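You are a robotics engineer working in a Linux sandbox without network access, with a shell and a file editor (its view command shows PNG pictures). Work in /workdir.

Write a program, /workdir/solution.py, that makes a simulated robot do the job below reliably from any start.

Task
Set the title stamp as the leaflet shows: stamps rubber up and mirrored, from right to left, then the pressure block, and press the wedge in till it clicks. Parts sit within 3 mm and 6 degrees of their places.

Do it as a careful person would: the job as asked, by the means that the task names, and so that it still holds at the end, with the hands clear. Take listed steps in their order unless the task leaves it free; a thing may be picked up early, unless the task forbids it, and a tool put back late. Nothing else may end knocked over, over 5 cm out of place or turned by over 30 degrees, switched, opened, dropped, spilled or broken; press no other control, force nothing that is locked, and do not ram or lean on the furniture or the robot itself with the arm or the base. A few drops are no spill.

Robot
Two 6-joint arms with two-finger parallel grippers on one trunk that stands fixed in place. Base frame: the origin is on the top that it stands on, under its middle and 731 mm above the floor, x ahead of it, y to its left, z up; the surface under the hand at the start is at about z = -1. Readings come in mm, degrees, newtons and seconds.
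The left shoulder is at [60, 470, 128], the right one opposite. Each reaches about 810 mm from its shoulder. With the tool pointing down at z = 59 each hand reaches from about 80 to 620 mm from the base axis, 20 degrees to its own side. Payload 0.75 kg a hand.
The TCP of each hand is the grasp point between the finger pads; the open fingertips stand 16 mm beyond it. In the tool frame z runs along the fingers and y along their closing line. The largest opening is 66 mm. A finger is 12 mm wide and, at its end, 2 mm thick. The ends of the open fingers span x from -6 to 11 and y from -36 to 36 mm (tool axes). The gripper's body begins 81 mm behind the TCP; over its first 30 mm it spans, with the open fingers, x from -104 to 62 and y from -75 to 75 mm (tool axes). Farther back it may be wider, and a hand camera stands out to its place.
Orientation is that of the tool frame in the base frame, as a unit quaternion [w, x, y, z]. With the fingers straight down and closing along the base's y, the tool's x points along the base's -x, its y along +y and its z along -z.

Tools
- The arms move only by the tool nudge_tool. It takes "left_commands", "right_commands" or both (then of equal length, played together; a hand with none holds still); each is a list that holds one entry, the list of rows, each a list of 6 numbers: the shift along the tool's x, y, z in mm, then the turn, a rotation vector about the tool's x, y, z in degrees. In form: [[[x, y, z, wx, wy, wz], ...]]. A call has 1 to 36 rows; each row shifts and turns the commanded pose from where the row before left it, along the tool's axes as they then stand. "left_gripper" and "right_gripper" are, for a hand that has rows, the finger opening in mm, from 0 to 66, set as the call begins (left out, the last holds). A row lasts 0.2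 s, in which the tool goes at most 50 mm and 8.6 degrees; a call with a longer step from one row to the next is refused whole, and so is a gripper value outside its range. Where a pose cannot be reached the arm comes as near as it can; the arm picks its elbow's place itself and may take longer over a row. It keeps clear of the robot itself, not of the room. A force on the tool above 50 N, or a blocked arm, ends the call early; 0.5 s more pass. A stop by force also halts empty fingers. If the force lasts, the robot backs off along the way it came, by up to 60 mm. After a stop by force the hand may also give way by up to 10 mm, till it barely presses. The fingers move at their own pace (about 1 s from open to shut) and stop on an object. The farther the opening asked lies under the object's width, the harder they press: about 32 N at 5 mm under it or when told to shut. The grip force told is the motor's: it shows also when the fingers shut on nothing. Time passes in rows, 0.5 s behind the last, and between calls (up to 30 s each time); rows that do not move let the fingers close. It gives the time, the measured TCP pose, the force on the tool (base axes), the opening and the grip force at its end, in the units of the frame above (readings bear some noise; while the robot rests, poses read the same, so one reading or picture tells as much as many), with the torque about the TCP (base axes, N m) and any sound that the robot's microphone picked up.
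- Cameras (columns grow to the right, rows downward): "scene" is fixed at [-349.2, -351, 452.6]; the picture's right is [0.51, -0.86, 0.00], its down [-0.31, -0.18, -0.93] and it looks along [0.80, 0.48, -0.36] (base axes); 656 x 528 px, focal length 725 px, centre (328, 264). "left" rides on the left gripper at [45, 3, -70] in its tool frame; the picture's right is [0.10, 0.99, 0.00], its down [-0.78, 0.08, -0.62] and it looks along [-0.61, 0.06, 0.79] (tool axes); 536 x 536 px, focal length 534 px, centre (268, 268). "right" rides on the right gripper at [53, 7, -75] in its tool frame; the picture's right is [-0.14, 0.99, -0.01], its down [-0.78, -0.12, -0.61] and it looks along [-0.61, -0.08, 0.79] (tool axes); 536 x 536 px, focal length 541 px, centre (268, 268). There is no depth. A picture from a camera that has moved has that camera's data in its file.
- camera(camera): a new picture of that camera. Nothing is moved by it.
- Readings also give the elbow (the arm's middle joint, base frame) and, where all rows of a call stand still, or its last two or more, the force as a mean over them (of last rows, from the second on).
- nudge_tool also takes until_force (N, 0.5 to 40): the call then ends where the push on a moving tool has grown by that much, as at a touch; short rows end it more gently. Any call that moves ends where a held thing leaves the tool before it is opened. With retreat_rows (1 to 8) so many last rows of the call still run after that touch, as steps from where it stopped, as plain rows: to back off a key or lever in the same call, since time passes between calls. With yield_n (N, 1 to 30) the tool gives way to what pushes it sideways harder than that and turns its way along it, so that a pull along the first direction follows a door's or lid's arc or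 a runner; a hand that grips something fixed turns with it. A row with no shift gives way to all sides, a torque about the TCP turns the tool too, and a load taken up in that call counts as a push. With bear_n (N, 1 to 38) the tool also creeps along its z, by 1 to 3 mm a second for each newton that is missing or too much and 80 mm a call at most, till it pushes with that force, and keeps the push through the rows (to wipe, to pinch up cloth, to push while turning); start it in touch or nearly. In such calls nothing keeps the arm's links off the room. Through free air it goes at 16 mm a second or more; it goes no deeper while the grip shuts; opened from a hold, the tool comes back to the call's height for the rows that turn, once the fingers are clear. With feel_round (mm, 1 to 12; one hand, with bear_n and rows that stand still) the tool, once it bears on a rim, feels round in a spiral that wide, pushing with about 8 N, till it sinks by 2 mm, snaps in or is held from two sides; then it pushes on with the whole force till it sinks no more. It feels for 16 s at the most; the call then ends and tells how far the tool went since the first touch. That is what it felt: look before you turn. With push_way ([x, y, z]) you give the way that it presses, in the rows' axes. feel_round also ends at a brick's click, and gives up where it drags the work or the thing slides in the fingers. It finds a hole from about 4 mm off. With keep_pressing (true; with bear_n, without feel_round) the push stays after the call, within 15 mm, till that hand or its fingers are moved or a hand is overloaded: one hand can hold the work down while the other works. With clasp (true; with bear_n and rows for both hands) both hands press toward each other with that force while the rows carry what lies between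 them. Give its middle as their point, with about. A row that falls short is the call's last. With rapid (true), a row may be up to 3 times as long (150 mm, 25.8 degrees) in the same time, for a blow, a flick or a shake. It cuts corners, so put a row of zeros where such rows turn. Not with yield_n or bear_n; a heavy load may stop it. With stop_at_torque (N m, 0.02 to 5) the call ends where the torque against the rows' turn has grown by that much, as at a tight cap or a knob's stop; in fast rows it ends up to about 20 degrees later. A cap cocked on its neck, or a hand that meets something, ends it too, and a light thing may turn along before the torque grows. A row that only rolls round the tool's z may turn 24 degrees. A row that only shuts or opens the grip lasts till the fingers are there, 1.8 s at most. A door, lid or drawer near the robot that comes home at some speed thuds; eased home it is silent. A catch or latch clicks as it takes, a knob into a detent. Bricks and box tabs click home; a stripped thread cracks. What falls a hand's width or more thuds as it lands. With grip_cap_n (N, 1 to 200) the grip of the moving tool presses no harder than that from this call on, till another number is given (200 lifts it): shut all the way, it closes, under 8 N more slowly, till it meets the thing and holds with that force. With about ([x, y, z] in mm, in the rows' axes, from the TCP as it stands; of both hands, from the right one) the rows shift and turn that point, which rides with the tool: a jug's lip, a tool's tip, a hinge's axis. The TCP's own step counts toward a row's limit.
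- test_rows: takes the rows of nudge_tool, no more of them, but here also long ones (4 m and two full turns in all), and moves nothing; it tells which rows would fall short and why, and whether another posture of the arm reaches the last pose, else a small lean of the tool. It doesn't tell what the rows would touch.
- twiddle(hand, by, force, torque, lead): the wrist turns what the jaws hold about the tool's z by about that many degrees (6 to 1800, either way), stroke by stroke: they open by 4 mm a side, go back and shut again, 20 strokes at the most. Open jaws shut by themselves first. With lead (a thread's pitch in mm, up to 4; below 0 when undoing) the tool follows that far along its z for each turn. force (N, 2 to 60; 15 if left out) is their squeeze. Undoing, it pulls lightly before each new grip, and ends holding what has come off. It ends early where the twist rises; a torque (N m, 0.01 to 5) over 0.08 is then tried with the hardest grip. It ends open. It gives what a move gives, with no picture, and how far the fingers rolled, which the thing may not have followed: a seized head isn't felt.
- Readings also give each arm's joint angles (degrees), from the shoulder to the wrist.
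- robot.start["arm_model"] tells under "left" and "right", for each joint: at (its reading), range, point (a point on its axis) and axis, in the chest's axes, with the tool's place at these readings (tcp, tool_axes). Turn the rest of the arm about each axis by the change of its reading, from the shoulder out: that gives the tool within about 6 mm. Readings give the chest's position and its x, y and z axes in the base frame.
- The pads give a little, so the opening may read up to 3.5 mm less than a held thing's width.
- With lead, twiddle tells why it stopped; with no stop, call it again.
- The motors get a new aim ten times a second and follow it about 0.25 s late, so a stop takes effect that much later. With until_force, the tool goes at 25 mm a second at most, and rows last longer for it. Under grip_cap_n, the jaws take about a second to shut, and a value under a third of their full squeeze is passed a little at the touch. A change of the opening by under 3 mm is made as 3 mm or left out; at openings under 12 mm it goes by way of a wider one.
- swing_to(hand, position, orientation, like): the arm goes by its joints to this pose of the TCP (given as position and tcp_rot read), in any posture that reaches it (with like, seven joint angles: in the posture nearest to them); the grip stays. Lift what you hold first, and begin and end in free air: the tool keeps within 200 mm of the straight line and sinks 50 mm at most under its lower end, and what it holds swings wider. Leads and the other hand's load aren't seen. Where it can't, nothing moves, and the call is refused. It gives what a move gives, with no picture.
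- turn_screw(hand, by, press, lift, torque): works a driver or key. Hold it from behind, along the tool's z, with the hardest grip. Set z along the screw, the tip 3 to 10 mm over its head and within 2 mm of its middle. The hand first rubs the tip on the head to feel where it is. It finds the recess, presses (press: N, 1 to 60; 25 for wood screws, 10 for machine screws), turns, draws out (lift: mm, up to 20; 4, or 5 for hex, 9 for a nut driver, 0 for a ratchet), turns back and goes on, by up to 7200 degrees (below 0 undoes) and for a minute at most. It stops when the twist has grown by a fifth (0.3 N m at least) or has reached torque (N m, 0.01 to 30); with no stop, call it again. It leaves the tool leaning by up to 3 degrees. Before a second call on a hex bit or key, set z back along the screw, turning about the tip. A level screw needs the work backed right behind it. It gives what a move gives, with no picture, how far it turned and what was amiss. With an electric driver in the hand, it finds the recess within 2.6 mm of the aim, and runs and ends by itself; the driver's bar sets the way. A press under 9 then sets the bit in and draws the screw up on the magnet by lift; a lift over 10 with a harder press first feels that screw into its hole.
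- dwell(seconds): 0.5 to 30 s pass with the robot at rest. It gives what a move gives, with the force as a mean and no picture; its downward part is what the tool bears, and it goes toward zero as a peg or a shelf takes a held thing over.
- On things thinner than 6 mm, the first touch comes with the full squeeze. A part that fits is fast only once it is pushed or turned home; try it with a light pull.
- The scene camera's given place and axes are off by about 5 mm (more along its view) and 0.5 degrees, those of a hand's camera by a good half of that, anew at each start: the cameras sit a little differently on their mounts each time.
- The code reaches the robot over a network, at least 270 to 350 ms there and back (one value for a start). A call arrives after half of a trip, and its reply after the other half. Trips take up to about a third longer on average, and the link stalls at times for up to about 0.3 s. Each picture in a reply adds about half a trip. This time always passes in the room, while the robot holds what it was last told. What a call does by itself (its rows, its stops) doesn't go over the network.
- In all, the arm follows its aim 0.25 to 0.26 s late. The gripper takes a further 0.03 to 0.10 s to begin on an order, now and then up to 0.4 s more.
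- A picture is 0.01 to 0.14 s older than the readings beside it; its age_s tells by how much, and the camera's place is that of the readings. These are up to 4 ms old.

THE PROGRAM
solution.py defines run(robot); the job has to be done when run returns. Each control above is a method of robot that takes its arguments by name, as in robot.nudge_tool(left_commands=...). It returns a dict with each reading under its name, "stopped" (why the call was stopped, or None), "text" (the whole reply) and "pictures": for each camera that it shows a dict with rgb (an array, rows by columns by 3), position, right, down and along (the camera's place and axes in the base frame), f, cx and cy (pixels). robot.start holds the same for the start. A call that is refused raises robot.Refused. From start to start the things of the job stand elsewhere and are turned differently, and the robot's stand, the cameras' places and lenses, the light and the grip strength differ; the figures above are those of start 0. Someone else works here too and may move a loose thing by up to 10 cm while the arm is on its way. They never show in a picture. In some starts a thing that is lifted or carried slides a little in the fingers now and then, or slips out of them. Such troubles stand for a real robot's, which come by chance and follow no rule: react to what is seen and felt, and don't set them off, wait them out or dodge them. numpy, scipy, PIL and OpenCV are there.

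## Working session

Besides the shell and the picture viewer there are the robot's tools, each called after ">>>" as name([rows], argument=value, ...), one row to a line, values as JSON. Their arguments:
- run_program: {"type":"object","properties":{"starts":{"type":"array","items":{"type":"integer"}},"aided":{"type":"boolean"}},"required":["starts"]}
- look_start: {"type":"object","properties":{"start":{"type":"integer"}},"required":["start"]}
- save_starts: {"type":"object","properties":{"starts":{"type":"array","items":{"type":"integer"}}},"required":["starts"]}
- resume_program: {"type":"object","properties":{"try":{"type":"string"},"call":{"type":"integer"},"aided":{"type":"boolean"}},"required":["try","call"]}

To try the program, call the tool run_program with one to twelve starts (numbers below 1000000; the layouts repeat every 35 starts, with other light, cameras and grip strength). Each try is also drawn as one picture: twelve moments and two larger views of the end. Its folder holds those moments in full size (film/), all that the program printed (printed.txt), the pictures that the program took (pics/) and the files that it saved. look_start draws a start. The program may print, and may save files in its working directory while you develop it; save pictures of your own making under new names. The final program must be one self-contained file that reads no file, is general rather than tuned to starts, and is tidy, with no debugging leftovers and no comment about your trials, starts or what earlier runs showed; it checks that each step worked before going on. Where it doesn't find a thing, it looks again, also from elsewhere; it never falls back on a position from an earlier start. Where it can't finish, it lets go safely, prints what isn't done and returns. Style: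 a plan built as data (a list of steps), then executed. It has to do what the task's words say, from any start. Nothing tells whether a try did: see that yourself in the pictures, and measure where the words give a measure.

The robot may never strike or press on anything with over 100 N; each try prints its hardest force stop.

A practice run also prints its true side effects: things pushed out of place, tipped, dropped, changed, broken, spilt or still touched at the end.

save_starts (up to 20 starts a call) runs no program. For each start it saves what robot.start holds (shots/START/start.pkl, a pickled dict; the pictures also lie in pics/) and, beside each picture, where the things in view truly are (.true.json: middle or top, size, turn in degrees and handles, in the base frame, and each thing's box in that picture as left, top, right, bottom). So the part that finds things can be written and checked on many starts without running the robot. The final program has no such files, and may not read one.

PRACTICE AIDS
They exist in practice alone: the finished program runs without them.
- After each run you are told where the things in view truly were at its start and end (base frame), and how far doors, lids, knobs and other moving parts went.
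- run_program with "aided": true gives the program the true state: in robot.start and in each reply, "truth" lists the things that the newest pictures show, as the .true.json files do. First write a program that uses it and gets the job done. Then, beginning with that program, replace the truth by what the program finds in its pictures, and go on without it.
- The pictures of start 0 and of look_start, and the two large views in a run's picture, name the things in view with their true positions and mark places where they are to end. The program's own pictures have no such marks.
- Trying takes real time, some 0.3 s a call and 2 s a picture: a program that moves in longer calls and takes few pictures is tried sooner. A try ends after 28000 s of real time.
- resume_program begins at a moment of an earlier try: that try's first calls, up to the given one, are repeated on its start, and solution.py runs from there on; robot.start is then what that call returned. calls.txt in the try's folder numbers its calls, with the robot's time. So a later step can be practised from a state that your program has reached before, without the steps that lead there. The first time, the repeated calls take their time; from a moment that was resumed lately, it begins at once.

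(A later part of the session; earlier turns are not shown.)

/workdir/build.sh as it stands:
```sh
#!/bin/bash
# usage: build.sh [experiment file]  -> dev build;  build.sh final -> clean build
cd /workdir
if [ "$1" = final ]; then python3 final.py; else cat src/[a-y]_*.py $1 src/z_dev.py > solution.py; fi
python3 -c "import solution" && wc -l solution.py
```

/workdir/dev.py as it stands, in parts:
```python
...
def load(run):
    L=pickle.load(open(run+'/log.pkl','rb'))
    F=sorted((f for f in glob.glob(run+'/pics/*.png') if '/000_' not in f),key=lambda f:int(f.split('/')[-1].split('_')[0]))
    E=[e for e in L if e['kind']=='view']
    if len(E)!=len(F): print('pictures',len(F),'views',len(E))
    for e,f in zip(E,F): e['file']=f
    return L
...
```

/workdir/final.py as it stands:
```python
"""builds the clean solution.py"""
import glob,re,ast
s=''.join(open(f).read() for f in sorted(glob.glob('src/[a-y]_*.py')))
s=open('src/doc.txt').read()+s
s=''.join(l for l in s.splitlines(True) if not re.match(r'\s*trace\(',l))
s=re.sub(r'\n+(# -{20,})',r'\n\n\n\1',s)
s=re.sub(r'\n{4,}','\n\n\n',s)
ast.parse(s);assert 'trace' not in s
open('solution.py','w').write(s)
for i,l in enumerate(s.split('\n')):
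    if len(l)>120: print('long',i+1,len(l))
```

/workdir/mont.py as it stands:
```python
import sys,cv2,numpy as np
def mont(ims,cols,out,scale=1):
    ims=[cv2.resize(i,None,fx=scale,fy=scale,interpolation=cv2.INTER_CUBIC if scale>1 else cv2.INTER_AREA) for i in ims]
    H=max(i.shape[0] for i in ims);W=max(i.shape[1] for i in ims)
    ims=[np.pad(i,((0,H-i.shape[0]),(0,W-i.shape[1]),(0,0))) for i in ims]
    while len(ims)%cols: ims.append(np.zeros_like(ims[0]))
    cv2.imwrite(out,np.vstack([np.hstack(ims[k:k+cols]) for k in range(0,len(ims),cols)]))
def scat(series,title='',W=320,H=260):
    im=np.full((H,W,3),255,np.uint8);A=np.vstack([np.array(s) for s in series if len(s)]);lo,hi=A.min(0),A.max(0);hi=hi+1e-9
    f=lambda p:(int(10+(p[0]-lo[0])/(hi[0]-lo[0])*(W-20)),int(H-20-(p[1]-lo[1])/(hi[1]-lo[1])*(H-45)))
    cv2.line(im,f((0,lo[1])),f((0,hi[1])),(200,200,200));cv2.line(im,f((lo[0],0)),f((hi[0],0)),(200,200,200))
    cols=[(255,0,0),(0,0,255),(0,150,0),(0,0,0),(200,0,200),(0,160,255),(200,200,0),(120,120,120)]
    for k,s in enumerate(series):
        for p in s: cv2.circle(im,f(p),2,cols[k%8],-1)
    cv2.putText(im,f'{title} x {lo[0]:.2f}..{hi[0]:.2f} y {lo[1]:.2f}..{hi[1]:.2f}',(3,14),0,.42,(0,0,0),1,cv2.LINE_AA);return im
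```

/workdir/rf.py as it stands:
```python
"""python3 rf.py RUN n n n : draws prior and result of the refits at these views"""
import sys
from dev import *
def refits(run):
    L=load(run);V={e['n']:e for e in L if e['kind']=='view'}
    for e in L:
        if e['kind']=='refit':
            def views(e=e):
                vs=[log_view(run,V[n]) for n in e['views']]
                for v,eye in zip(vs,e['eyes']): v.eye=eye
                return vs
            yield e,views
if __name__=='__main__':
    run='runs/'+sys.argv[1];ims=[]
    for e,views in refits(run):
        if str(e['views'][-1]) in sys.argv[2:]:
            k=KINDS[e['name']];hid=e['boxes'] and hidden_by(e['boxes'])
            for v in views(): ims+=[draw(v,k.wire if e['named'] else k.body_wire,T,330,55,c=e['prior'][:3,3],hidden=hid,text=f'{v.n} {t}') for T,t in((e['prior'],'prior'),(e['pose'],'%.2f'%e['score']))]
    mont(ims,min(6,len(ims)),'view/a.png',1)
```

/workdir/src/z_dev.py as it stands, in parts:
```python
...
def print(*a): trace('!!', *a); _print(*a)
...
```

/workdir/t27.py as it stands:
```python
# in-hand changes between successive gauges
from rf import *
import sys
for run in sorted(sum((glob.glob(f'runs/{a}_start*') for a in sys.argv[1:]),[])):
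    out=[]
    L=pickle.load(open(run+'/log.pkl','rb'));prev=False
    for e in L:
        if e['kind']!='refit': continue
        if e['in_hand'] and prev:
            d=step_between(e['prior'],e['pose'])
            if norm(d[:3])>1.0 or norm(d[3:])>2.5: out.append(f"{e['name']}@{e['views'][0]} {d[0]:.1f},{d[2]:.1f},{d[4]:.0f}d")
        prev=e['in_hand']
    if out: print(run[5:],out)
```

```bash
cd /workdir && cat runs/013_start14/printed.txt | cut -c1-200 | tail -30; cat > t34.py <<'E'
from dev import *
import sys
for run,a,b in (('runs/030_start795370',360,372),('runs/030_start967261',371,379),('runs/030_start967261',393,401)):
    L=pickle.load(open(run+'/log.pkl','rb'))
    for e in L:
        if e['kind']=='nudge_tool' and a<=e['n']<=b:
            r=e['r'];print(e['n'],len(e['kw']['left_commands'][0]) if 'left_commands' in e['kw'] else 'R',e['kw'].get('left_gripper'),r['left_position'],r['left_finger_gap'],r['left_finger_force'],r['left_contact_force'],r['stopped'])
    print()
# grip force for all wedge grips
import collections
for run in sorted(glob.glob('runs/030_start*')+glob.glob('runs/029_start*')):
    L=pickle.load(open(run+'/log.pkl','rb'));out=[]
    for e in L:
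        if e['kind']=='nudge_tool':
            for h in ('left','right'):
                if e['kw'].get(h+'_gripper')==0 and 3<e['r'][h+'_finger_gap']: out.append(f"{h[0]}{e['r'][h+'_finger_gap']}/{e['r'][h+'_finger_force']:.0f}")
    print(run[5:],*out[-7:])
E
python t34.py; cat vw.py; cat src/e_parts.py | head -120
```

```text
F: it is no longer where it was
E: it does not sit right
wedge: the left arm stopped: stopped in row 7 (left hand): the held thing left the tool; the commanded pose is now the measured one
wedge: it is no longer where it was
wedge: the left hand is held up on its way down
wedge: it sits askew in the fingers
wedge: the left arm stopped: stopped in row 5 (left hand): the held thing left the tool; the commanded pose is now the measured one
wedge: the left arm stopped: stopped in row 7 (left hand): the held thing left the tool; the commanded pose is now the measured one
wedge: it sits askew in the fingers
cpu 142 calls 689
361 6 38.0 [434.7, -35.9, 58.4] 37.8 0.1 [1.8, -0.8, 1.7] None
362 5 38.0 [433.8, -33.6, 53.3] 37.8 0.0 [-4.1, 4.3, 0.9] None
364 6 None [435.1, -36.3, 38.9] 37.8 0.1 [0.8, -0.9, 1.4] None
365 5 None [433.3, -35.5, 36.1] 37.8 0.0 [2.2, -1.5, 2.0] None
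366 3 0.0 [433.0, -34.6, 35.2] 16.8 33.4 [-3.7, 3.3, 1.6] None
367 7 None [432.5, -33.2, 73.4] 16.8 33.1 [6.1, -4.7, -2.2] None
369 28 None [407.1, -9.1, 106.5] 0.0 25.8 [-0.2, -0.4, -0.2] stopped in row 7 (left hand): the held thing left the tool; the commanded pose is now the measured one
370 3 12.0 [406.9, -9.6, 106.9] 12.0 0.0 [-2.7, 1.0, -0.1] None
371 7 None [405.3, -8.7, 147.6] 12.0 0.0 [0.1, -0.5, -3.0] None
372 14 66.0 [261.6, 100.0, 89.6] 65.7 0.1 [2.7, -5.7, -1.0] None

371 6 38.0 [348.9, -82.7, 45.9] 38.0 0.0 [1.7, -1.2, 2.0] None
373 6 None [349.6, -83.7, 26.2] 38.0 0.1 [0.4, -1.3, 1.9] None
374 5 None [348.8, -82.4, 22.3] 38.0 0.0 [1.1, -2.3, 1.7] None
375 3 0.0 [349.2, -82.3, 22.5] 16.8 33.2 [0.2, -1.2, 1.6] None
376 7 None [348.9, -82.1, 59.3] 0.0 25.9 [1.4, -3.6, 0.3] stopped in row 7 (left hand): the held thing left the tool; the commanded pose is now the measured one
377 3 12.0 [348.9, -82.1, 59.4] 11.9 0.0 [1.6, -2.5, 0.7] None
378 7 None [346.1, -82.0, 100.8] 11.9 0.1 [0.0, -0.7, -2.7] None
379 8 66.0 [354.7, -80.6, 216.6] 65.7 0.0 [0.5, -0.8, -3.7] None

394 6 None [342.2, -80.0, 26.2] 38.0 0.0 [0.3, -1.3, 2.3] None
395 5 None [342.2, -78.4, 24.4] 38.0 0.0 [0.1, -1.7, 1.8] None
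396 3 0.0 [342.0, -77.9, 22.3] 16.8 33.5 [0.2, 1.3, 0.7] None
397 7 None [340.4, -77.8, 59.7] 16.8 33.2 [0.1, 0.0, -3.9] None
399 25 None [328.7, 173.7, 105.3] 16.8 33.3 [0.9, -0.4, 1.5] None
401 5 None [328.9, 174.5, 98.3] 16.8 32.8 [0.8, 0.3, 2.0] None

029_start48 r16.7/33 l16.7/33 l16.7/33 l16.7/33 r16.7/33 r16.7/33 l16.7/33
029_start50 l16.8/33 r16.8/33 l16.8/33 l16.8/33 l16.8/33 l16.8/33 l16.8/33
029_start51 l16.8/33 l16.8/33 l16.8/33 r16.8/33 l16.8/33 r16.8/32 l16.8/33
029_start52 r16.9/33 l16.9/33 l16.9/32 l16.9/34 r16.9/34 r16.9/33 l16.9/33
029_start53 r17.1/24 l17.1/24 l17.1/24 l17.1/24 r17.1/24 r17.1/25 l17.1/24
029_start54 r16.8/32 r16.8/33 l16.8/34 l16.8/32 l16.8/33 r16.9/33 l16.9/34
029_start55 r17.0/24 l17.0/23 l17.0/23 l17.0/24 r17.0/22 r17.0/23 l17.0/23
029_start56 l16.9/25 l17.0/25 l17.0/24 l17.0/25 l16.9/25 r17.0/25 l17.0/25
029_start57 l16.9/33 l16.8/33 l16.8/33 l16.8/33 r16.9/33 r16.9/32 l16.9/33
029_start58 l16.6/33 r16.6/33 l17.0/33 l16.6/33 l16.6/33 l17.0/33 l16.6/33
029_start59 l16.8/33 r16.8/33 l16.8/33 l16.8/33 l16.8/33 l16.8/33 l16.8/33
029_start84 l16.8/28 l16.8/28 l16.8/28 r16.8/28 l16.8/28 r16.8/28 l16.8/29
030_start296476 r16.9/26 l16.9/27 l16.9/26 l16.9/27 l16.9/26 r17.0/26 l17.0/26
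030_start36750 l16.8/33 l16.8/33 l16.8/33 l16.8/33 l16.8/33 l16.8/34 l16.8/32
030_start414708 r16.9/24 l16.9/24 l16.9/23 l16.9/24 l16.9/24 l16.9/24 l16.9/24
030_start611414 r17.0/23 r17.0/23 l17.0/23 l17.0/23 r17.0/23 r17.0/24 l17.0/23
030_start717910 r16.8/33 l16.8/34 l16.8/33 l16.8/33 l16.8/32 r16.8/33 l16.8/34
030_start751308 r16.8/33 l16.8/33 l16.8/33 l16.8/33 l16.8/34 r16.8/33 l16.8/33
030_start795370 l16.8/33 l16.8/33 l16.8/33 l16.8/33 l16.8/33 r16.8/33 l16.8/33
030_start852072 r17.2/22 l17.2/22 l17.2/22 l17.2/23 l17.2/22 l17.2/22 l17.2/22
030_start854237 l16.8/33 l16.8/33 l16.8/33 r16.8/33 l16.8/34 r16.8/33 l16.8/33
030_start915489 r16.8/33 l16.8/33 l16.8/33 l16.8/33 l16.8/33 r16.8/33 l16.8/33
030_start967261 l16.8/33 l16.8/33 l16.8/33 l16.8/33 r16.8/33 l16.8/33 l16.8/34
030_start968621 r16.9/32 l16.9/31 l16.9/31 r16.9/31 r16.9/31 l16.9/31 l16.9/31
"""python3 vw.py 020/49 n n n"""
import sys
from dev import *
run='runs/'+sys.argv[1].replace('/','_start');E={str(e['n']):e for e in load(run) if e['kind']=='view'}
ims=[whole(log_view(run,E[n])) for n in sys.argv[2:] if n in E]
mont(ims,min(4,len(ims)),'view/a.png',.7)
# ------------------------------------------------------------------ what the parts look like

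STROKE = 2.4
OVAL = [(4.3 * np.cos(a), 5.5 * np.sin(a)) for a in np.linspace(0, 2 * np.pi, 25)]
HALF_HEART = [(0, 3.4), (1.5, 5.3), (3.5, 6), (5.5, 5.2), (6.7, 2.8), (5.8, 0), (0, -6.3)]
LETTERS = {
    "M": [[(-5, -5.5), (-5, 5.5), (0, -2), (5, 5.5), (5, -5.5)]],
    "O": [OVAL],
    "N": [[(-4, 5.5), (-4, -5.5), (4, 5.5), (4, -5.5)]],
    "T": [[(-4.6, 5.5), (4.6, 5.5)], [(0, 5.5), (0, -5.5)]],
    "H": [[(-4, 5.5), (-4, -5.5)], [(4, 5.5), (4, -5.5)], [(-4, 0), (4, 0)]],
    "F": [[(-4, 5.5), (3.5, 5.5), (3.5, -5.5)], [(3.5, 0), (-2.5, 0)]],
    "E": [[(-4, 5.5), (3.5, 5.5), (3.5, -5.5), (-4, -5.5)], [(3.5, 0), (-2.5, 0)]],
    "A": [[(-4.5, -5.5), (0, 5.5), (4.5, -5.5)], [(-2.8, -1.7), (2.8, -1.7)]],
    "Y": [[(-4.5, 5.5), (0, 0), (4.5, 5.5)], [(0, 0), (0, -5.5)]],
}
SIGNS = {
    "heart": HALF_HEART + [(-x, y) for x, y in HALF_HEART[::-1]],
    "star": [((3.1 if i % 2 else 7.2) * np.sin(i * np.pi / 5), (3.1 if i % 2 else 7.2) * np.cos(i * np.pi / 5))
             for i in range(10)],
}
# Hue (degrees, from red towards yellow) and usual saturation of each part's body against the grey board.
COLOURS = {"M": (23, 0.65), "O": (51, 0.6), "N": (71, 0.55), "T": (149, 0.29), "H": (199, 0.4), "F": (-125, 0.35),
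           "E": (-50, 0.26), "A": (45, 0.17), "Y": (0, 0), "heart": (14, 0.32), "star": (0, 0),
           "block": (58, 0.32), "wedge": (73, 0.7)}

GLYPHS = list(LETTERS) + list(SIGNS)
STAMP_HALF = np.array([9, 9, 14.75])
GLYPH_HEIGHT = 14.3


@lru_cache(None)
def glyph_bitmap(name):
    """The mirrored sign as it looks on the rubber: 20 x 20 mm at 10 pixels a mm, rows along +y."""
    bitmap = np.zeros((201, 201), np.uint8)
    lines = [np.round(np.multiply(line, 10) + 100).astype(np.int32) for line in LETTERS.get(name) or [SIGNS[name]]]
    if name in LETTERS:
        return cv2.polylines(bitmap, lines, False, 1, int(10 * STROKE))
    return cv2.fillPoly(bitmap, lines, 1)


def glyph_edges(name):
    """The raised sign's outline: at its foot where the camera sees its wall, else at its top."""
    edges = []
    for contour in cv2.findContours(glyph_bitmap(name), cv2.RETR_LIST, cv2.CHAIN_APPROX_NONE)[0]:
        corners = [np.r_[(p[0] - 100) / 10, GLYPH_HEIGHT] for p in cv2.approxPolyDP(contour, 1.2, True)]
        edges += [(a + rise * UP, b + rise * UP, np.cross(b - a, UP), UP, weights)
                  for a, b in zip(corners, np.roll(corners, 1, 0)) if norm(a - b) > 1.2
                  for rise, weights in ((-0.5, (0, 0, 0, 0.7)), (0.5, (0, 0, 0.7, 0)))]
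    return edges


FACE_SPOTS = np.array([(x, y) for x in np.arange(-7.5, 8, 0.5) for y in np.arange(-7.5, 8, 0.5) if np.hypot(x, y) < 8])


def standardised(values):
    values = values - values.mean(axis=-1, keepdims=True)
    return values / (np.linalg.norm(values, axis=-1, keepdims=True) + 1e-6)


@lru_cache(None)
def glyph_templates(step):
    """Lightness at FACE_SPOTS of every glyph, turned in steps of so many degrees: [glyph, turn, spot]."""
    spots = np.array([FACE_SPOTS @ turn(z=angle)[:2, :2] for angle in range(0, 360, step)]) * 10 + 100
    return standardised(np.array([sample(blur(1 - np.float32(glyph_bitmap(g)), 5), spots) for g in GLYPHS]))


def box_corners(half):
    return np.array(list(itertools.product((-1, 1), repeat=3))) * half


class Kind:
    """One sort of part. Its frame: origin in its middle, axes those of the holder when it is set."""

    def __init__(self, name):
        self.name, self.is_stamp = name, name in GLYPHS
        flat, on_edge, over = turn(y=90), turn(x=90), turn(x=180)
        if self.is_stamp:
            self.half, self.grip_height = STAMP_HALF, 3.3
            foot, top, pad = rectangle(8.85, 8.85, -14.75), rectangle(8.85, 8.85, 12.3), rectangle(8.4, 8.4, 13.45)
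            edges = (ring_edges(foot, -UP, CREASE) + post_edges(foot, top) + ring_edges(top, UP, FIRST_FACE)
                     + ring_edges(pad, UP, RIM))
            self.outlines = [(flat, 360), (over, 90), (np.eye(4), 90)]
        elif name == "block":
            self.half, self.grip_height = np.array([7.0, 9, 13]), 4.5
            edges = solid_edges(rectangle(6.8, 8.8, -12.8), rectangle(6.8, 8.8, 12.8))
            self.outlines = [(np.eye(4), 180), (flat, 180), (on_edge, 180)]
        else:
            self.half, self.grip_height = np.array([5.0, 9, 16]), 6.0
            edges = solid_edges(rectangle(3, 8.85, -15.8), rectangle(4.8, 8.85, -6.8), rectangle(4.8, 8.85, 15.8))
            self.outlines = [(flat, 360), (on_edge, 360), (np.eye(4), 180), (over, 180)]
        self.rough_wire = Wire(edges, piece=30)
        self.body_wire = Wire(edges)
        self.wire = Wire(edges + glyph_edges(name)) if self.is_stamp else self.body_wire
        self.twins = [np.eye(4)] + [turn(z=180)] * (name in ("O", "N", "H", "block", "wedge"))
        faces = [n for n in np.vstack([np.eye(3), -np.eye(3)]) if not (self.is_stamp and n[2] > 0)]
        self.paint_normals = np.repeat(faces, 4, axis=0)
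        self.paint_spots = self.half * [n + 0.62 * (a * np.roll(n, 1) + b * np.roll(n, 2))
                                        for n in faces for a in (-1, 1) for b in (-1, 1)]

    def resting(self, stance, x, y, yaw, level):
        """Its pose on a level surface."""
        return shift(x, y, level + np.abs(stance[2, :3]) @ self.half) @ turn(z=yaw) @ stance

    def likeness(self, tints):
        """How much each colour looks like its body's, 0 to 1."""
        hue, saturation = COLOURS[self.name]
        found = np.hypot(tints[..., 1], tints[..., 2])
        if not saturation:
            return np.exp(-(found / 0.08) ** 2)
        off = (np.degrees(np.arctan2(tints[..., 2], tints[..., 1])) - hue + 180) % 360 - 180
        ratio = np.log((found + 0.01) / saturation)
        return np.exp(-(off / (16 if 0 < hue < 90 else 28)) ** 4 - (ratio / 0.8) ** 4)


KINDS = {name: Kind(name) for name in COLOURS}
FILLERS = [KINDS["block"], KINDS["wedge"]]


@dataclass(eq=False)
```

```bash
cd /workdir && python vw.py 030/795370 360 363 368 && cp view/a.png view/wedge_a.png && python vw.py 030/967261 372 393 398 && cp view/a.png view/wedge_b.png; python t27.py 029 030 021
```

```text
021_start39 ['N@104 0.7,-1.8,-1d']
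021_start41 ['block@333 0.4,0.2,5d', 'wedge@389 -1.5,0.8,10d', 'wedge@411 2.7,-4.4,-1d', 'wedge@415 1.0,0.3,5d']
021_start43 ['heart@193 0.9,-1.9,-1d', 'F@260 0.4,1.6,-1d']
021_start44 ['E@282 0.2,1.7,-0d']
021_start45 ['T@126 0.4,0.9,0d', 'E@297 0.6,1.0,0d']
021_start46 ['heart@182 0.1,1.2,-1d']
029_start48 ['N@108 0.5,-1.0,-1d', 'F@229 1.0,-0.9,2d']
029_start50 ['O@89 0.9,-0.7,2d']
029_start51 ['O@205 0.3,2.2,0d', 'M@319 0.3,1.1,-0d']
029_start53 ['F@223 0.5,1.5,-0d']
029_start54 ['wedge@355 2.4,2.2,3d']
029_start55 ['block@347 -1.5,2.0,-1d', 'wedge@405 -0.6,0.2,-3d']
029_start56 ['wedge@443 -1.0,0.5,1d']
029_start58 ['wedge@372 0.6,0.4,2d']
029_start84 ['T@213 -0.1,-0.7,3d']
030_start414708 ['wedge@359 -0.6,0.9,-0d']
030_start611414 ['block@346 0.5,-0.0,3d']
030_start717910 ['F@223 0.9,-0.7,2d']
030_start751308 ['heart@175 0.3,-1.4,-2d']
030_start795370 ['block@341 0.1,0.1,3d']
030_start854237 ['M@271 0.2,1.6,-0d', 'E@291 0.2,2.0,-0d']
```

View /workdir/view/wedge_a.png

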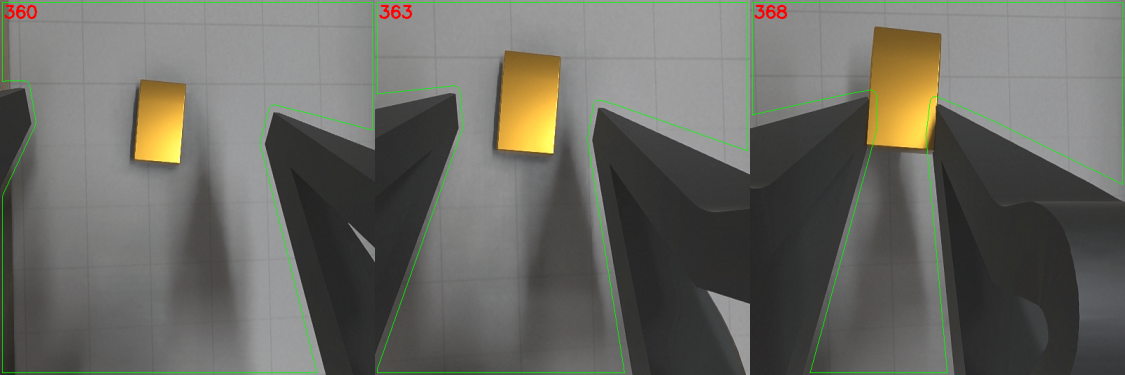

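```bash
cd /workdir && ./build.sh final && wc solution.py && python -m py_compile solution.py && grep -n "trace\|pickle\|open(" solution.py; (python -m pyflakes solution.py || true); sed -n 1,330p solution.py
```

```text
1760 solution.py
 1760 10501 85867 solution.py
"""Sets a title stamp: the stamps as the leaflet shows them, then the pressure block, then the wedge till it clicks.

The hand cameras fix their own poses on the setting board's grid, which also tells how each arm differs from its
readings. Parts are found and measured by fitting their edges to the pictures. The leaflet gives the plan, a list of
steps, and each step is checked by sight or by sound before the next one begins.
"""
import itertools
from dataclasses import dataclass, replace
from functools import cached_property, lru_cache

import cv2
import numpy as np
from scipy.optimize import least_squares
from scipy.spatial.transform import Rotation

HANDS = ("left", "right")


# ------------------------------------------------------------------ rigid poses (4 x 4, mm, degrees)


def pose(rotation=None, position=(0, 0, 0)):
    out = np.eye(4)
    if rotation is not None:
        out[:3, :3] = rotation
    out[:3, 3] = position
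    return out


def shift(x=0.0, y=0.0, z=0.0):
    return pose(None, (x, y, z))


def turn(x=0.0, y=0.0, z=0.0):
    """The pose that turns by this rotation vector."""
    return pose(cv2.Rodrigues(np.radians([float(x), float(y), float(z)]))[0])


def inverse(T):
    return pose(T[:3, :3].T, -T[:3, :3].T @ T[:3, 3])


def apply(T, points):
    return np.asarray(points, float) @ T[:3, :3].T + T[:3, 3]


def turn_of(T):
    return Rotation.from_matrix(T[:3, :3]).as_rotvec(degrees=True)


def norm(v):
    return float(np.linalg.norm(v))


def apart(A, B):
    """Distance and angle between two poses."""
    return norm(A[:3, 3] - B[:3, 3]), norm(turn_of(inverse(A) @ B))


def blend(A, B, share):
    rotation = A @ turn(*share * turn_of(inverse(A) @ B))
    return pose(rotation[:3, :3], A[:3, 3] + share * (B[:3, 3] - A[:3, 3]))


def moved(T, step):
    """T shifted by step[:3] and turned about its own origin by step[3:], in the outer axes."""
    return pose((turn(*step[3:]) @ T)[:3, :3], T[:3, 3] + step[:3])


def step_between(A, B):
    return np.r_[B[:3, 3] - A[:3, 3], turn_of(B @ inverse(A))]


# ------------------------------------------------------------------ the things of the job
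# The board's frame: origin on the board under the holder's middle, x along the holder to the right, z up.

GRID = 25.0
BOARD_MIDDLE = np.array([0.0, 30.0])
BOARD_HALF = np.array([390.0, 155.0])

TABLE_LEVEL = -18.0
HOLDER_HALF, HOLDER_TOP = np.array([119.5, 17.4]), 22.0
CHANNEL_HALF, CHANNEL_FLOOR = np.array([111.5, 9.35]), 10.0


# ------------------------------------------------------------------ pictures


def sample(image, pixels):
    """The image at these (column, row) places, interpolated."""
    flat = np.ascontiguousarray(pixels, np.float32).reshape(-1, 2)
    padded = np.pad(flat, ((0, 1024 - len(flat) % 1024), (0, 0))).reshape(-1, 1024, 2)
    values = cv2.remap(image, padded, None, cv2.INTER_LINEAR, borderMode=cv2.BORDER_CONSTANT)
    return values.reshape(-1, *image.shape[2:])[:len(flat)].reshape(*pixels.shape[:-1], *image.shape[2:])


def blur(image, sigma):
    return cv2.GaussianBlur(image, (0, 0), sigma)


def grown(mask, size):
    return cv2.dilate(mask.astype(np.uint8), np.ones((size, size), np.uint8)) > 0


def camera_pose(picture):
    axes = np.array([picture["right"], picture["down"], picture["along"]]).T
    return pose(Rotation.from_matrix(axes).as_matrix(), picture["position"])


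class View:
    """A picture with its camera's pose (eye) in the board's frame."""

    def __init__(self, picture, eye):
        self.rgb = picture["rgb"].astype(np.float32)
        self.light = self.rgb.mean(axis=2)
        self.focal = picture["f"]
        self.centre = np.array([picture["cx"], picture["cy"]]) - 0.5
        self.eye = eye
        self.clear = np.pad(np.ones(np.array(self.rgb.shape[:2]) - 6, np.float32), 3)
        self.grey = np.median(self.rgb.reshape(-1, 3), axis=0)

    def project(self, points):
        local = (np.asarray(points, float) - self.eye[:3, 3]) @ self.eye[:3, :3]
        return self.centre + self.focal * local[..., :2] / np.maximum(local[..., 2:], 1.0)

    def rays(self, pixels):
        flat = (pixels - self.centre) / self.focal
        return np.concatenate([flat, np.ones_like(flat[..., :1])], axis=-1)

    def on_plane(self, pixels, height=0.0):
        return meet_plane(self.eye, self.rays(pixels), height)

    def all_pixels(self):
        return np.stack(np.meshgrid(np.arange(self.rgb.shape[1]), np.arange(self.rgb.shape[0])), axis=-1)

    def shows(self, points):
        return sample(self.clear, self.project(points)) > 0.99

    def hide(self, points, margin):
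        """Leaves out the pixels within the outline of these points and so many more round it."""
        outline = cv2.convexHull(np.int32(np.clip(self.project(points), -9000, 9000)))
        cv2.fillConvexPoly(self.clear, outline, 0)
        cv2.polylines(self.clear, [outline], True, 0, 2 * margin)

    def covers(self, T, half):
        """Mask of the pixels that look at this box."""
        height, width = self.clear.shape
        far = apply(self.eye, 2000 * self.rays(self.all_pixels()[::2, ::2]))
        return cv2.resize(np.uint8(behind_box(self.eye[:3, 3], far, T, half)), (width, height)) > 0

    @cached_property
    def tints(self):
        return self.tint(blur(self.rgb, 1.2))

    def tint(self, colours):
        """Log colour against the board's grey: lightness, red - green, yellow - blue."""
        logs = np.log((colours + 4.0) / (self.grey + 4.0))
        return logs @ np.array([[1 / 3, 1, 0.5], [1 / 3, -1, 0.5], [1 / 3, 0, -1]], np.float32)


def behind_box(eye, points, T, half):
    """Whether the box stands between the eye and each point."""
    start = apply(inverse(T), eye)
    way = apply(inverse(T), points) - start + 1e-9
    first, second = (-half - start) / way, (half - start) / way
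    enter, leave = np.minimum(first, second).max(axis=-1), np.maximum(first, second).min(axis=-1)
    return (enter < leave) & (leave > 0) & (enter < 1)


def meet_plane(eye, rays, height=0.0):
    way = rays @ eye[:3, :3].T
    return eye[:2, 3] + way[..., :2] * (height - eye[2, 3]) / np.minimum(way[..., 2:], -1e-3)


# ------------------------------------------------------------------ the camera's pose, from the board's grid


def bare_board(view, margin):
    """Mask of the board's free surface; also sets the view's reference grey."""
    places = view.on_plane(view.all_pixels())
    inside = np.all(np.abs(places - BOARD_MIDDLE) < BOARD_HALF - margin, axis=-1) & (view.clear > 0)
    if inside.sum() < 3000:
        return None
    smooth = blur(view.rgb, 2.0)
    some = smooth[inside][::23]
    view.grey = np.median(some, axis=0)
    tints = view.tint(some)
    warmth = tints[:, 1] + tints[:, 2]
    view.grey = np.median(some[np.abs(warmth - np.percentile(warmth, 25)) < 0.06], axis=0)
    tints = view.tint(smooth)
    return inside & (np.hypot(tints[..., 1], tints[..., 2]) < 0.09) & (np.abs(tints[..., 0]) < 0.6)


def grid_marks(view, margin):
    """Rays to the faint dark lines of the board: (rays, which board axis each one fixes, weight)."""
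    bare = bare_board(view, margin)
    if bare is None:
        return None
    light = np.log(view.light + 5)
    ridge = blur(light, 3.0) - blur(light, 0.7)
    bare = ~grown(~bare, 7) & ~grown(np.abs(blur(ridge, 1.0)) > 0.045, 11)
    places = view.on_plane(view.all_pixels()[bare][::11])
    places = places[np.linalg.norm(places - view.eye[:2, 3], axis=1) < 1.9 * view.eye[2, 3] + 60]
    if len(places) < 200:
        return None
    cell = np.clip(np.median(np.hypot(np.linalg.norm(places - view.eye[:2, 3], axis=1), view.eye[2, 3]))
                   / view.focal, 0.3, 0.7)
    spans = [np.arange(low, high, cell) for low, high in zip(places.min(0) - 5, places.max(0) + 5)]
    pixels = view.project(np.stack(np.meshgrid(*spans, [0.0], indexing="ij"), axis=-1)[:, :, 0])
    valid = sample(bare.astype(np.float32), pixels)
    flat = sample(ridge * bare, pixels)
    rays, axes, weights = [], [], []
    length = 32
    for axis in (0, 1):
        lines, seen, where = (np.swapaxes(a, 0, axis) for a in (flat, valid, pixels))
        lines = cv2.GaussianBlur(cv2.blur(np.ascontiguousarray(lines), (length, 1)), (1, 7), 0.9)
        seen = cv2.blur(np.ascontiguousarray(seen), (length, 7))
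        lines, seen, where = (a[:, length // 2::length // 2] for a in (lines, seen, where))
        before, after = np.roll(lines, 1, 0), np.roll(lines, -1, 0)
        depth = lines - np.maximum(np.roll(lines, 4, 0), np.roll(lines, -4, 0))
        if (seen > 0.7).sum() < 100:
            return None
        noise = 1.5 * np.median(np.abs(lines[seen > 0.7])) + 1e-5
        peak = (seen > 0.7) & (lines > before) & (lines >= after) & (depth > 2.2 * noise) & (lines > 1.8 * noise)
        part = 0.5 * (after - before)[peak] / (2 * lines - before - after)[peak]
        spots = where[peak] + part[:, None] * (np.roll(where, -1, 0) - where)[peak]
        rays.append(view.rays(spots))
        axes.append(np.full(len(spots), axis))
        weights.append(np.minimum(depth[peak] / noise - 1.7, 3.0) / 3.0)
    return np.vstack(rays), np.concatenate(axes), np.concatenate(weights)


def settle_on_grid(eye, prior, spread, marks, widths):
    """Least squares of the marks against the nearest grid lines: (pose, support, covariance)."""
    rays, axes, weights = marks
    rows = np.arange(len(axes))
    for width in widths:
        places = meet_plane(eye, rays)
        miss = (places - BOARD_MIDDLE + GRID / 2)[rows, axes] % GRID - GRID / 2
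        reach = np.c_[places, np.zeros(len(rows))] - eye[:3, 3]
        slope = np.eye(3)[axes]
        slope[:, 2] = -reach[rows, axes] / reach[:, 2]
        jacobian = np.c_[slope, np.radians(np.cross(reach, slope))]
        trust = weights * np.exp(-0.5 * (miss / width) ** 2)
        weighted = jacobian.T * trust / width ** 2
        normal = weighted @ jacobian + np.diag(spread ** -2.0)
        eye = moved(eye, np.linalg.solve(normal, step_between(eye, prior) / spread ** 2 - weighted @ miss))
    chance = 2.5 * widths[-1] / GRID
    support = [(trust - chance * weights)[axes == axis].sum() for axis in (0, 1)]
    return eye, np.array(support), np.linalg.inv(normal)


def align_with_grid(view, degrees, margin):
    """Turns view.eye about the vertical, by so much at most, to where the grid's lines show best."""
    eyes = [moved(view.eye, np.r_[0, 0, 0, 0, 0, yaw]) for yaw in range(-degrees, degrees + 1, 4)]
    strengths = []
    for eye in eyes:
        view.eye = eye
        marks = grid_marks(view, margin)
        strengths.append(marks[2].sum() if marks else 0)
    view.eye = eyes[np.argmax(strengths)]


def fit_grid(view, millimetres, degrees, margin=6):
    """Corrects view.eye, good to about so much, by the grid. Gives the covariance, or None without a grid."""
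    marks = grid_marks(view, margin)
    if marks is None or min(np.bincount(marks[1], minlength=2)) < 8:
        return None
    rays, axes, weights = marks
    prior = view.eye

    def steps(limit, step):
        return np.arange(-round(limit / step), round(limit / step) + 1) * step

    guesses = []
    lifts = steps(millimetres, 0.03 * prior[2, 3] if prior[2, 3] < 200 else 6.0)
    for angles in itertools.product(steps(degrees, 2.0), repeat=3):
        offsets = (meet_plane(moved(prior, np.r_[0, 0, 0, angles]), rays) - prior[:2, 3])[np.arange(len(axes)), axes]
        places = np.outer(1 + lifts / prior[2, 3], offsets) + (prior[:2, 3] - BOARD_MIDDLE)[axes]
        waves = np.exp(2j * np.pi * places / GRID) @ (weights[:, None] * np.eye(2)[axes])
        for lift, wave in zip(lifts, waves):
            guesses.append((np.abs(wave).sum(), np.r_[-np.angle(wave) * GRID / (2 * np.pi), lift, angles]))
    guesses.sort(key=lambda guess: -guess[0])
    spread = np.repeat([float(millimetres), degrees], 3)
    fits = [settle_on_grid(moved(prior, step), prior, spread, marks, (3, 2, 2, 1.4, 1.4, 1, 0.7, 0.7, 0.5, 0.5))
            for step in [np.zeros(6)] + [guess[1] for guess in guesses[:14]]]
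    eye, support, covariance = max(
        fits, key=lambda fit: fit[1].sum() - np.sum((step_between(prior, fit[0]) / spread) ** 2))
    if support.min() < 4 or support.sum() < max(14, 0.3 * weights.sum()):
        return None
    view.eye = eye
    return covariance


# ------------------------------------------------------------------ fitting a thing's edges to pictures

# An edge's weight by which of its two faces the camera sees: neither, the first, the second, both.
CREASE, RIM, FIRST_FACE = (0, 1, 1, 0.3), (0, 1, 1, 0), (0, 1, 0, 1)
UP = np.array([0.0, 0.0, 1.0])
ALONG_EDGE = np.linspace(0.1, 0.9, 7)[:, None]


class Wire:
    """Short straight edges, each with the normals of the two faces that meet there."""

    def __init__(self, edges, piece=10.0):
        rows = []
        for start, end, first, second, weights in edges:
            stops = np.linspace(start, end, int(np.ceil(norm(np.subtract(end, start)) / piece)) + 1)
            rows += [((a, b), (first, second), np.multiply(weights, norm(b - a))) for a, b in zip(stops, stops[1:])]
        self.ends, self.normals, self.weights = (np.array(column, float) for column in zip(*rows))

    def probes(self, view, poses, along=ALONG_EDGE, hidden=None):
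        """For each pose and edge: pixels along it, its normal in the picture, its weight, and if it is in sight."""
        local = self.ends[:, :1] + along * (self.ends[:, 1:] - self.ends[:, :1])
        points = local @ poses[:, None, :3, :3].swapaxes(-1, -2) + poses[:, None, None, :3, 3]
        eyes = np.einsum("pi,pij->pj", view.eye[:3, 3] - poses[:, :3, 3], poses[:, :3, :3])
        facing = np.einsum("pei,efi->pef", eyes[:, None] - self.ends[:, 0], self.normals) > 0
        weights = self.weights[np.arange(len(local)), facing @ [1, 2]]
        pixels = view.project(points)
        across = (pixels[:, :, -1] - pixels[:, :, 0])[..., ::-1] * [1, -1]
        across /= np.linalg.norm(across, axis=-1, keepdims=True) + 1e-9
        seen = sample(view.clear, pixels) > 0.99
        if hidden is not None:
            seen &= ~hidden(view.eye[:3, 3], points)
        return pixels, across, weights, seen


def rectangle(half_x, half_y, z):
    return np.array([[half_x, -half_y, z], [half_x, half_y, z], [-half_x, half_y, z], [-half_x, -half_y, z]], float)
python3.13: No module named pyflakes
```

```bash
cd /workdir && python -c "
import random
random.seed(5)
print([35*random.randrange(100,28000)+k for k in range(2,14)])"; cp solution.py final_v1.py
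```

```text
[717887, 296453, 854214, 414685, 915466, 795347, 968598, 852049, 751285, 611391, 36762, 967273]
```

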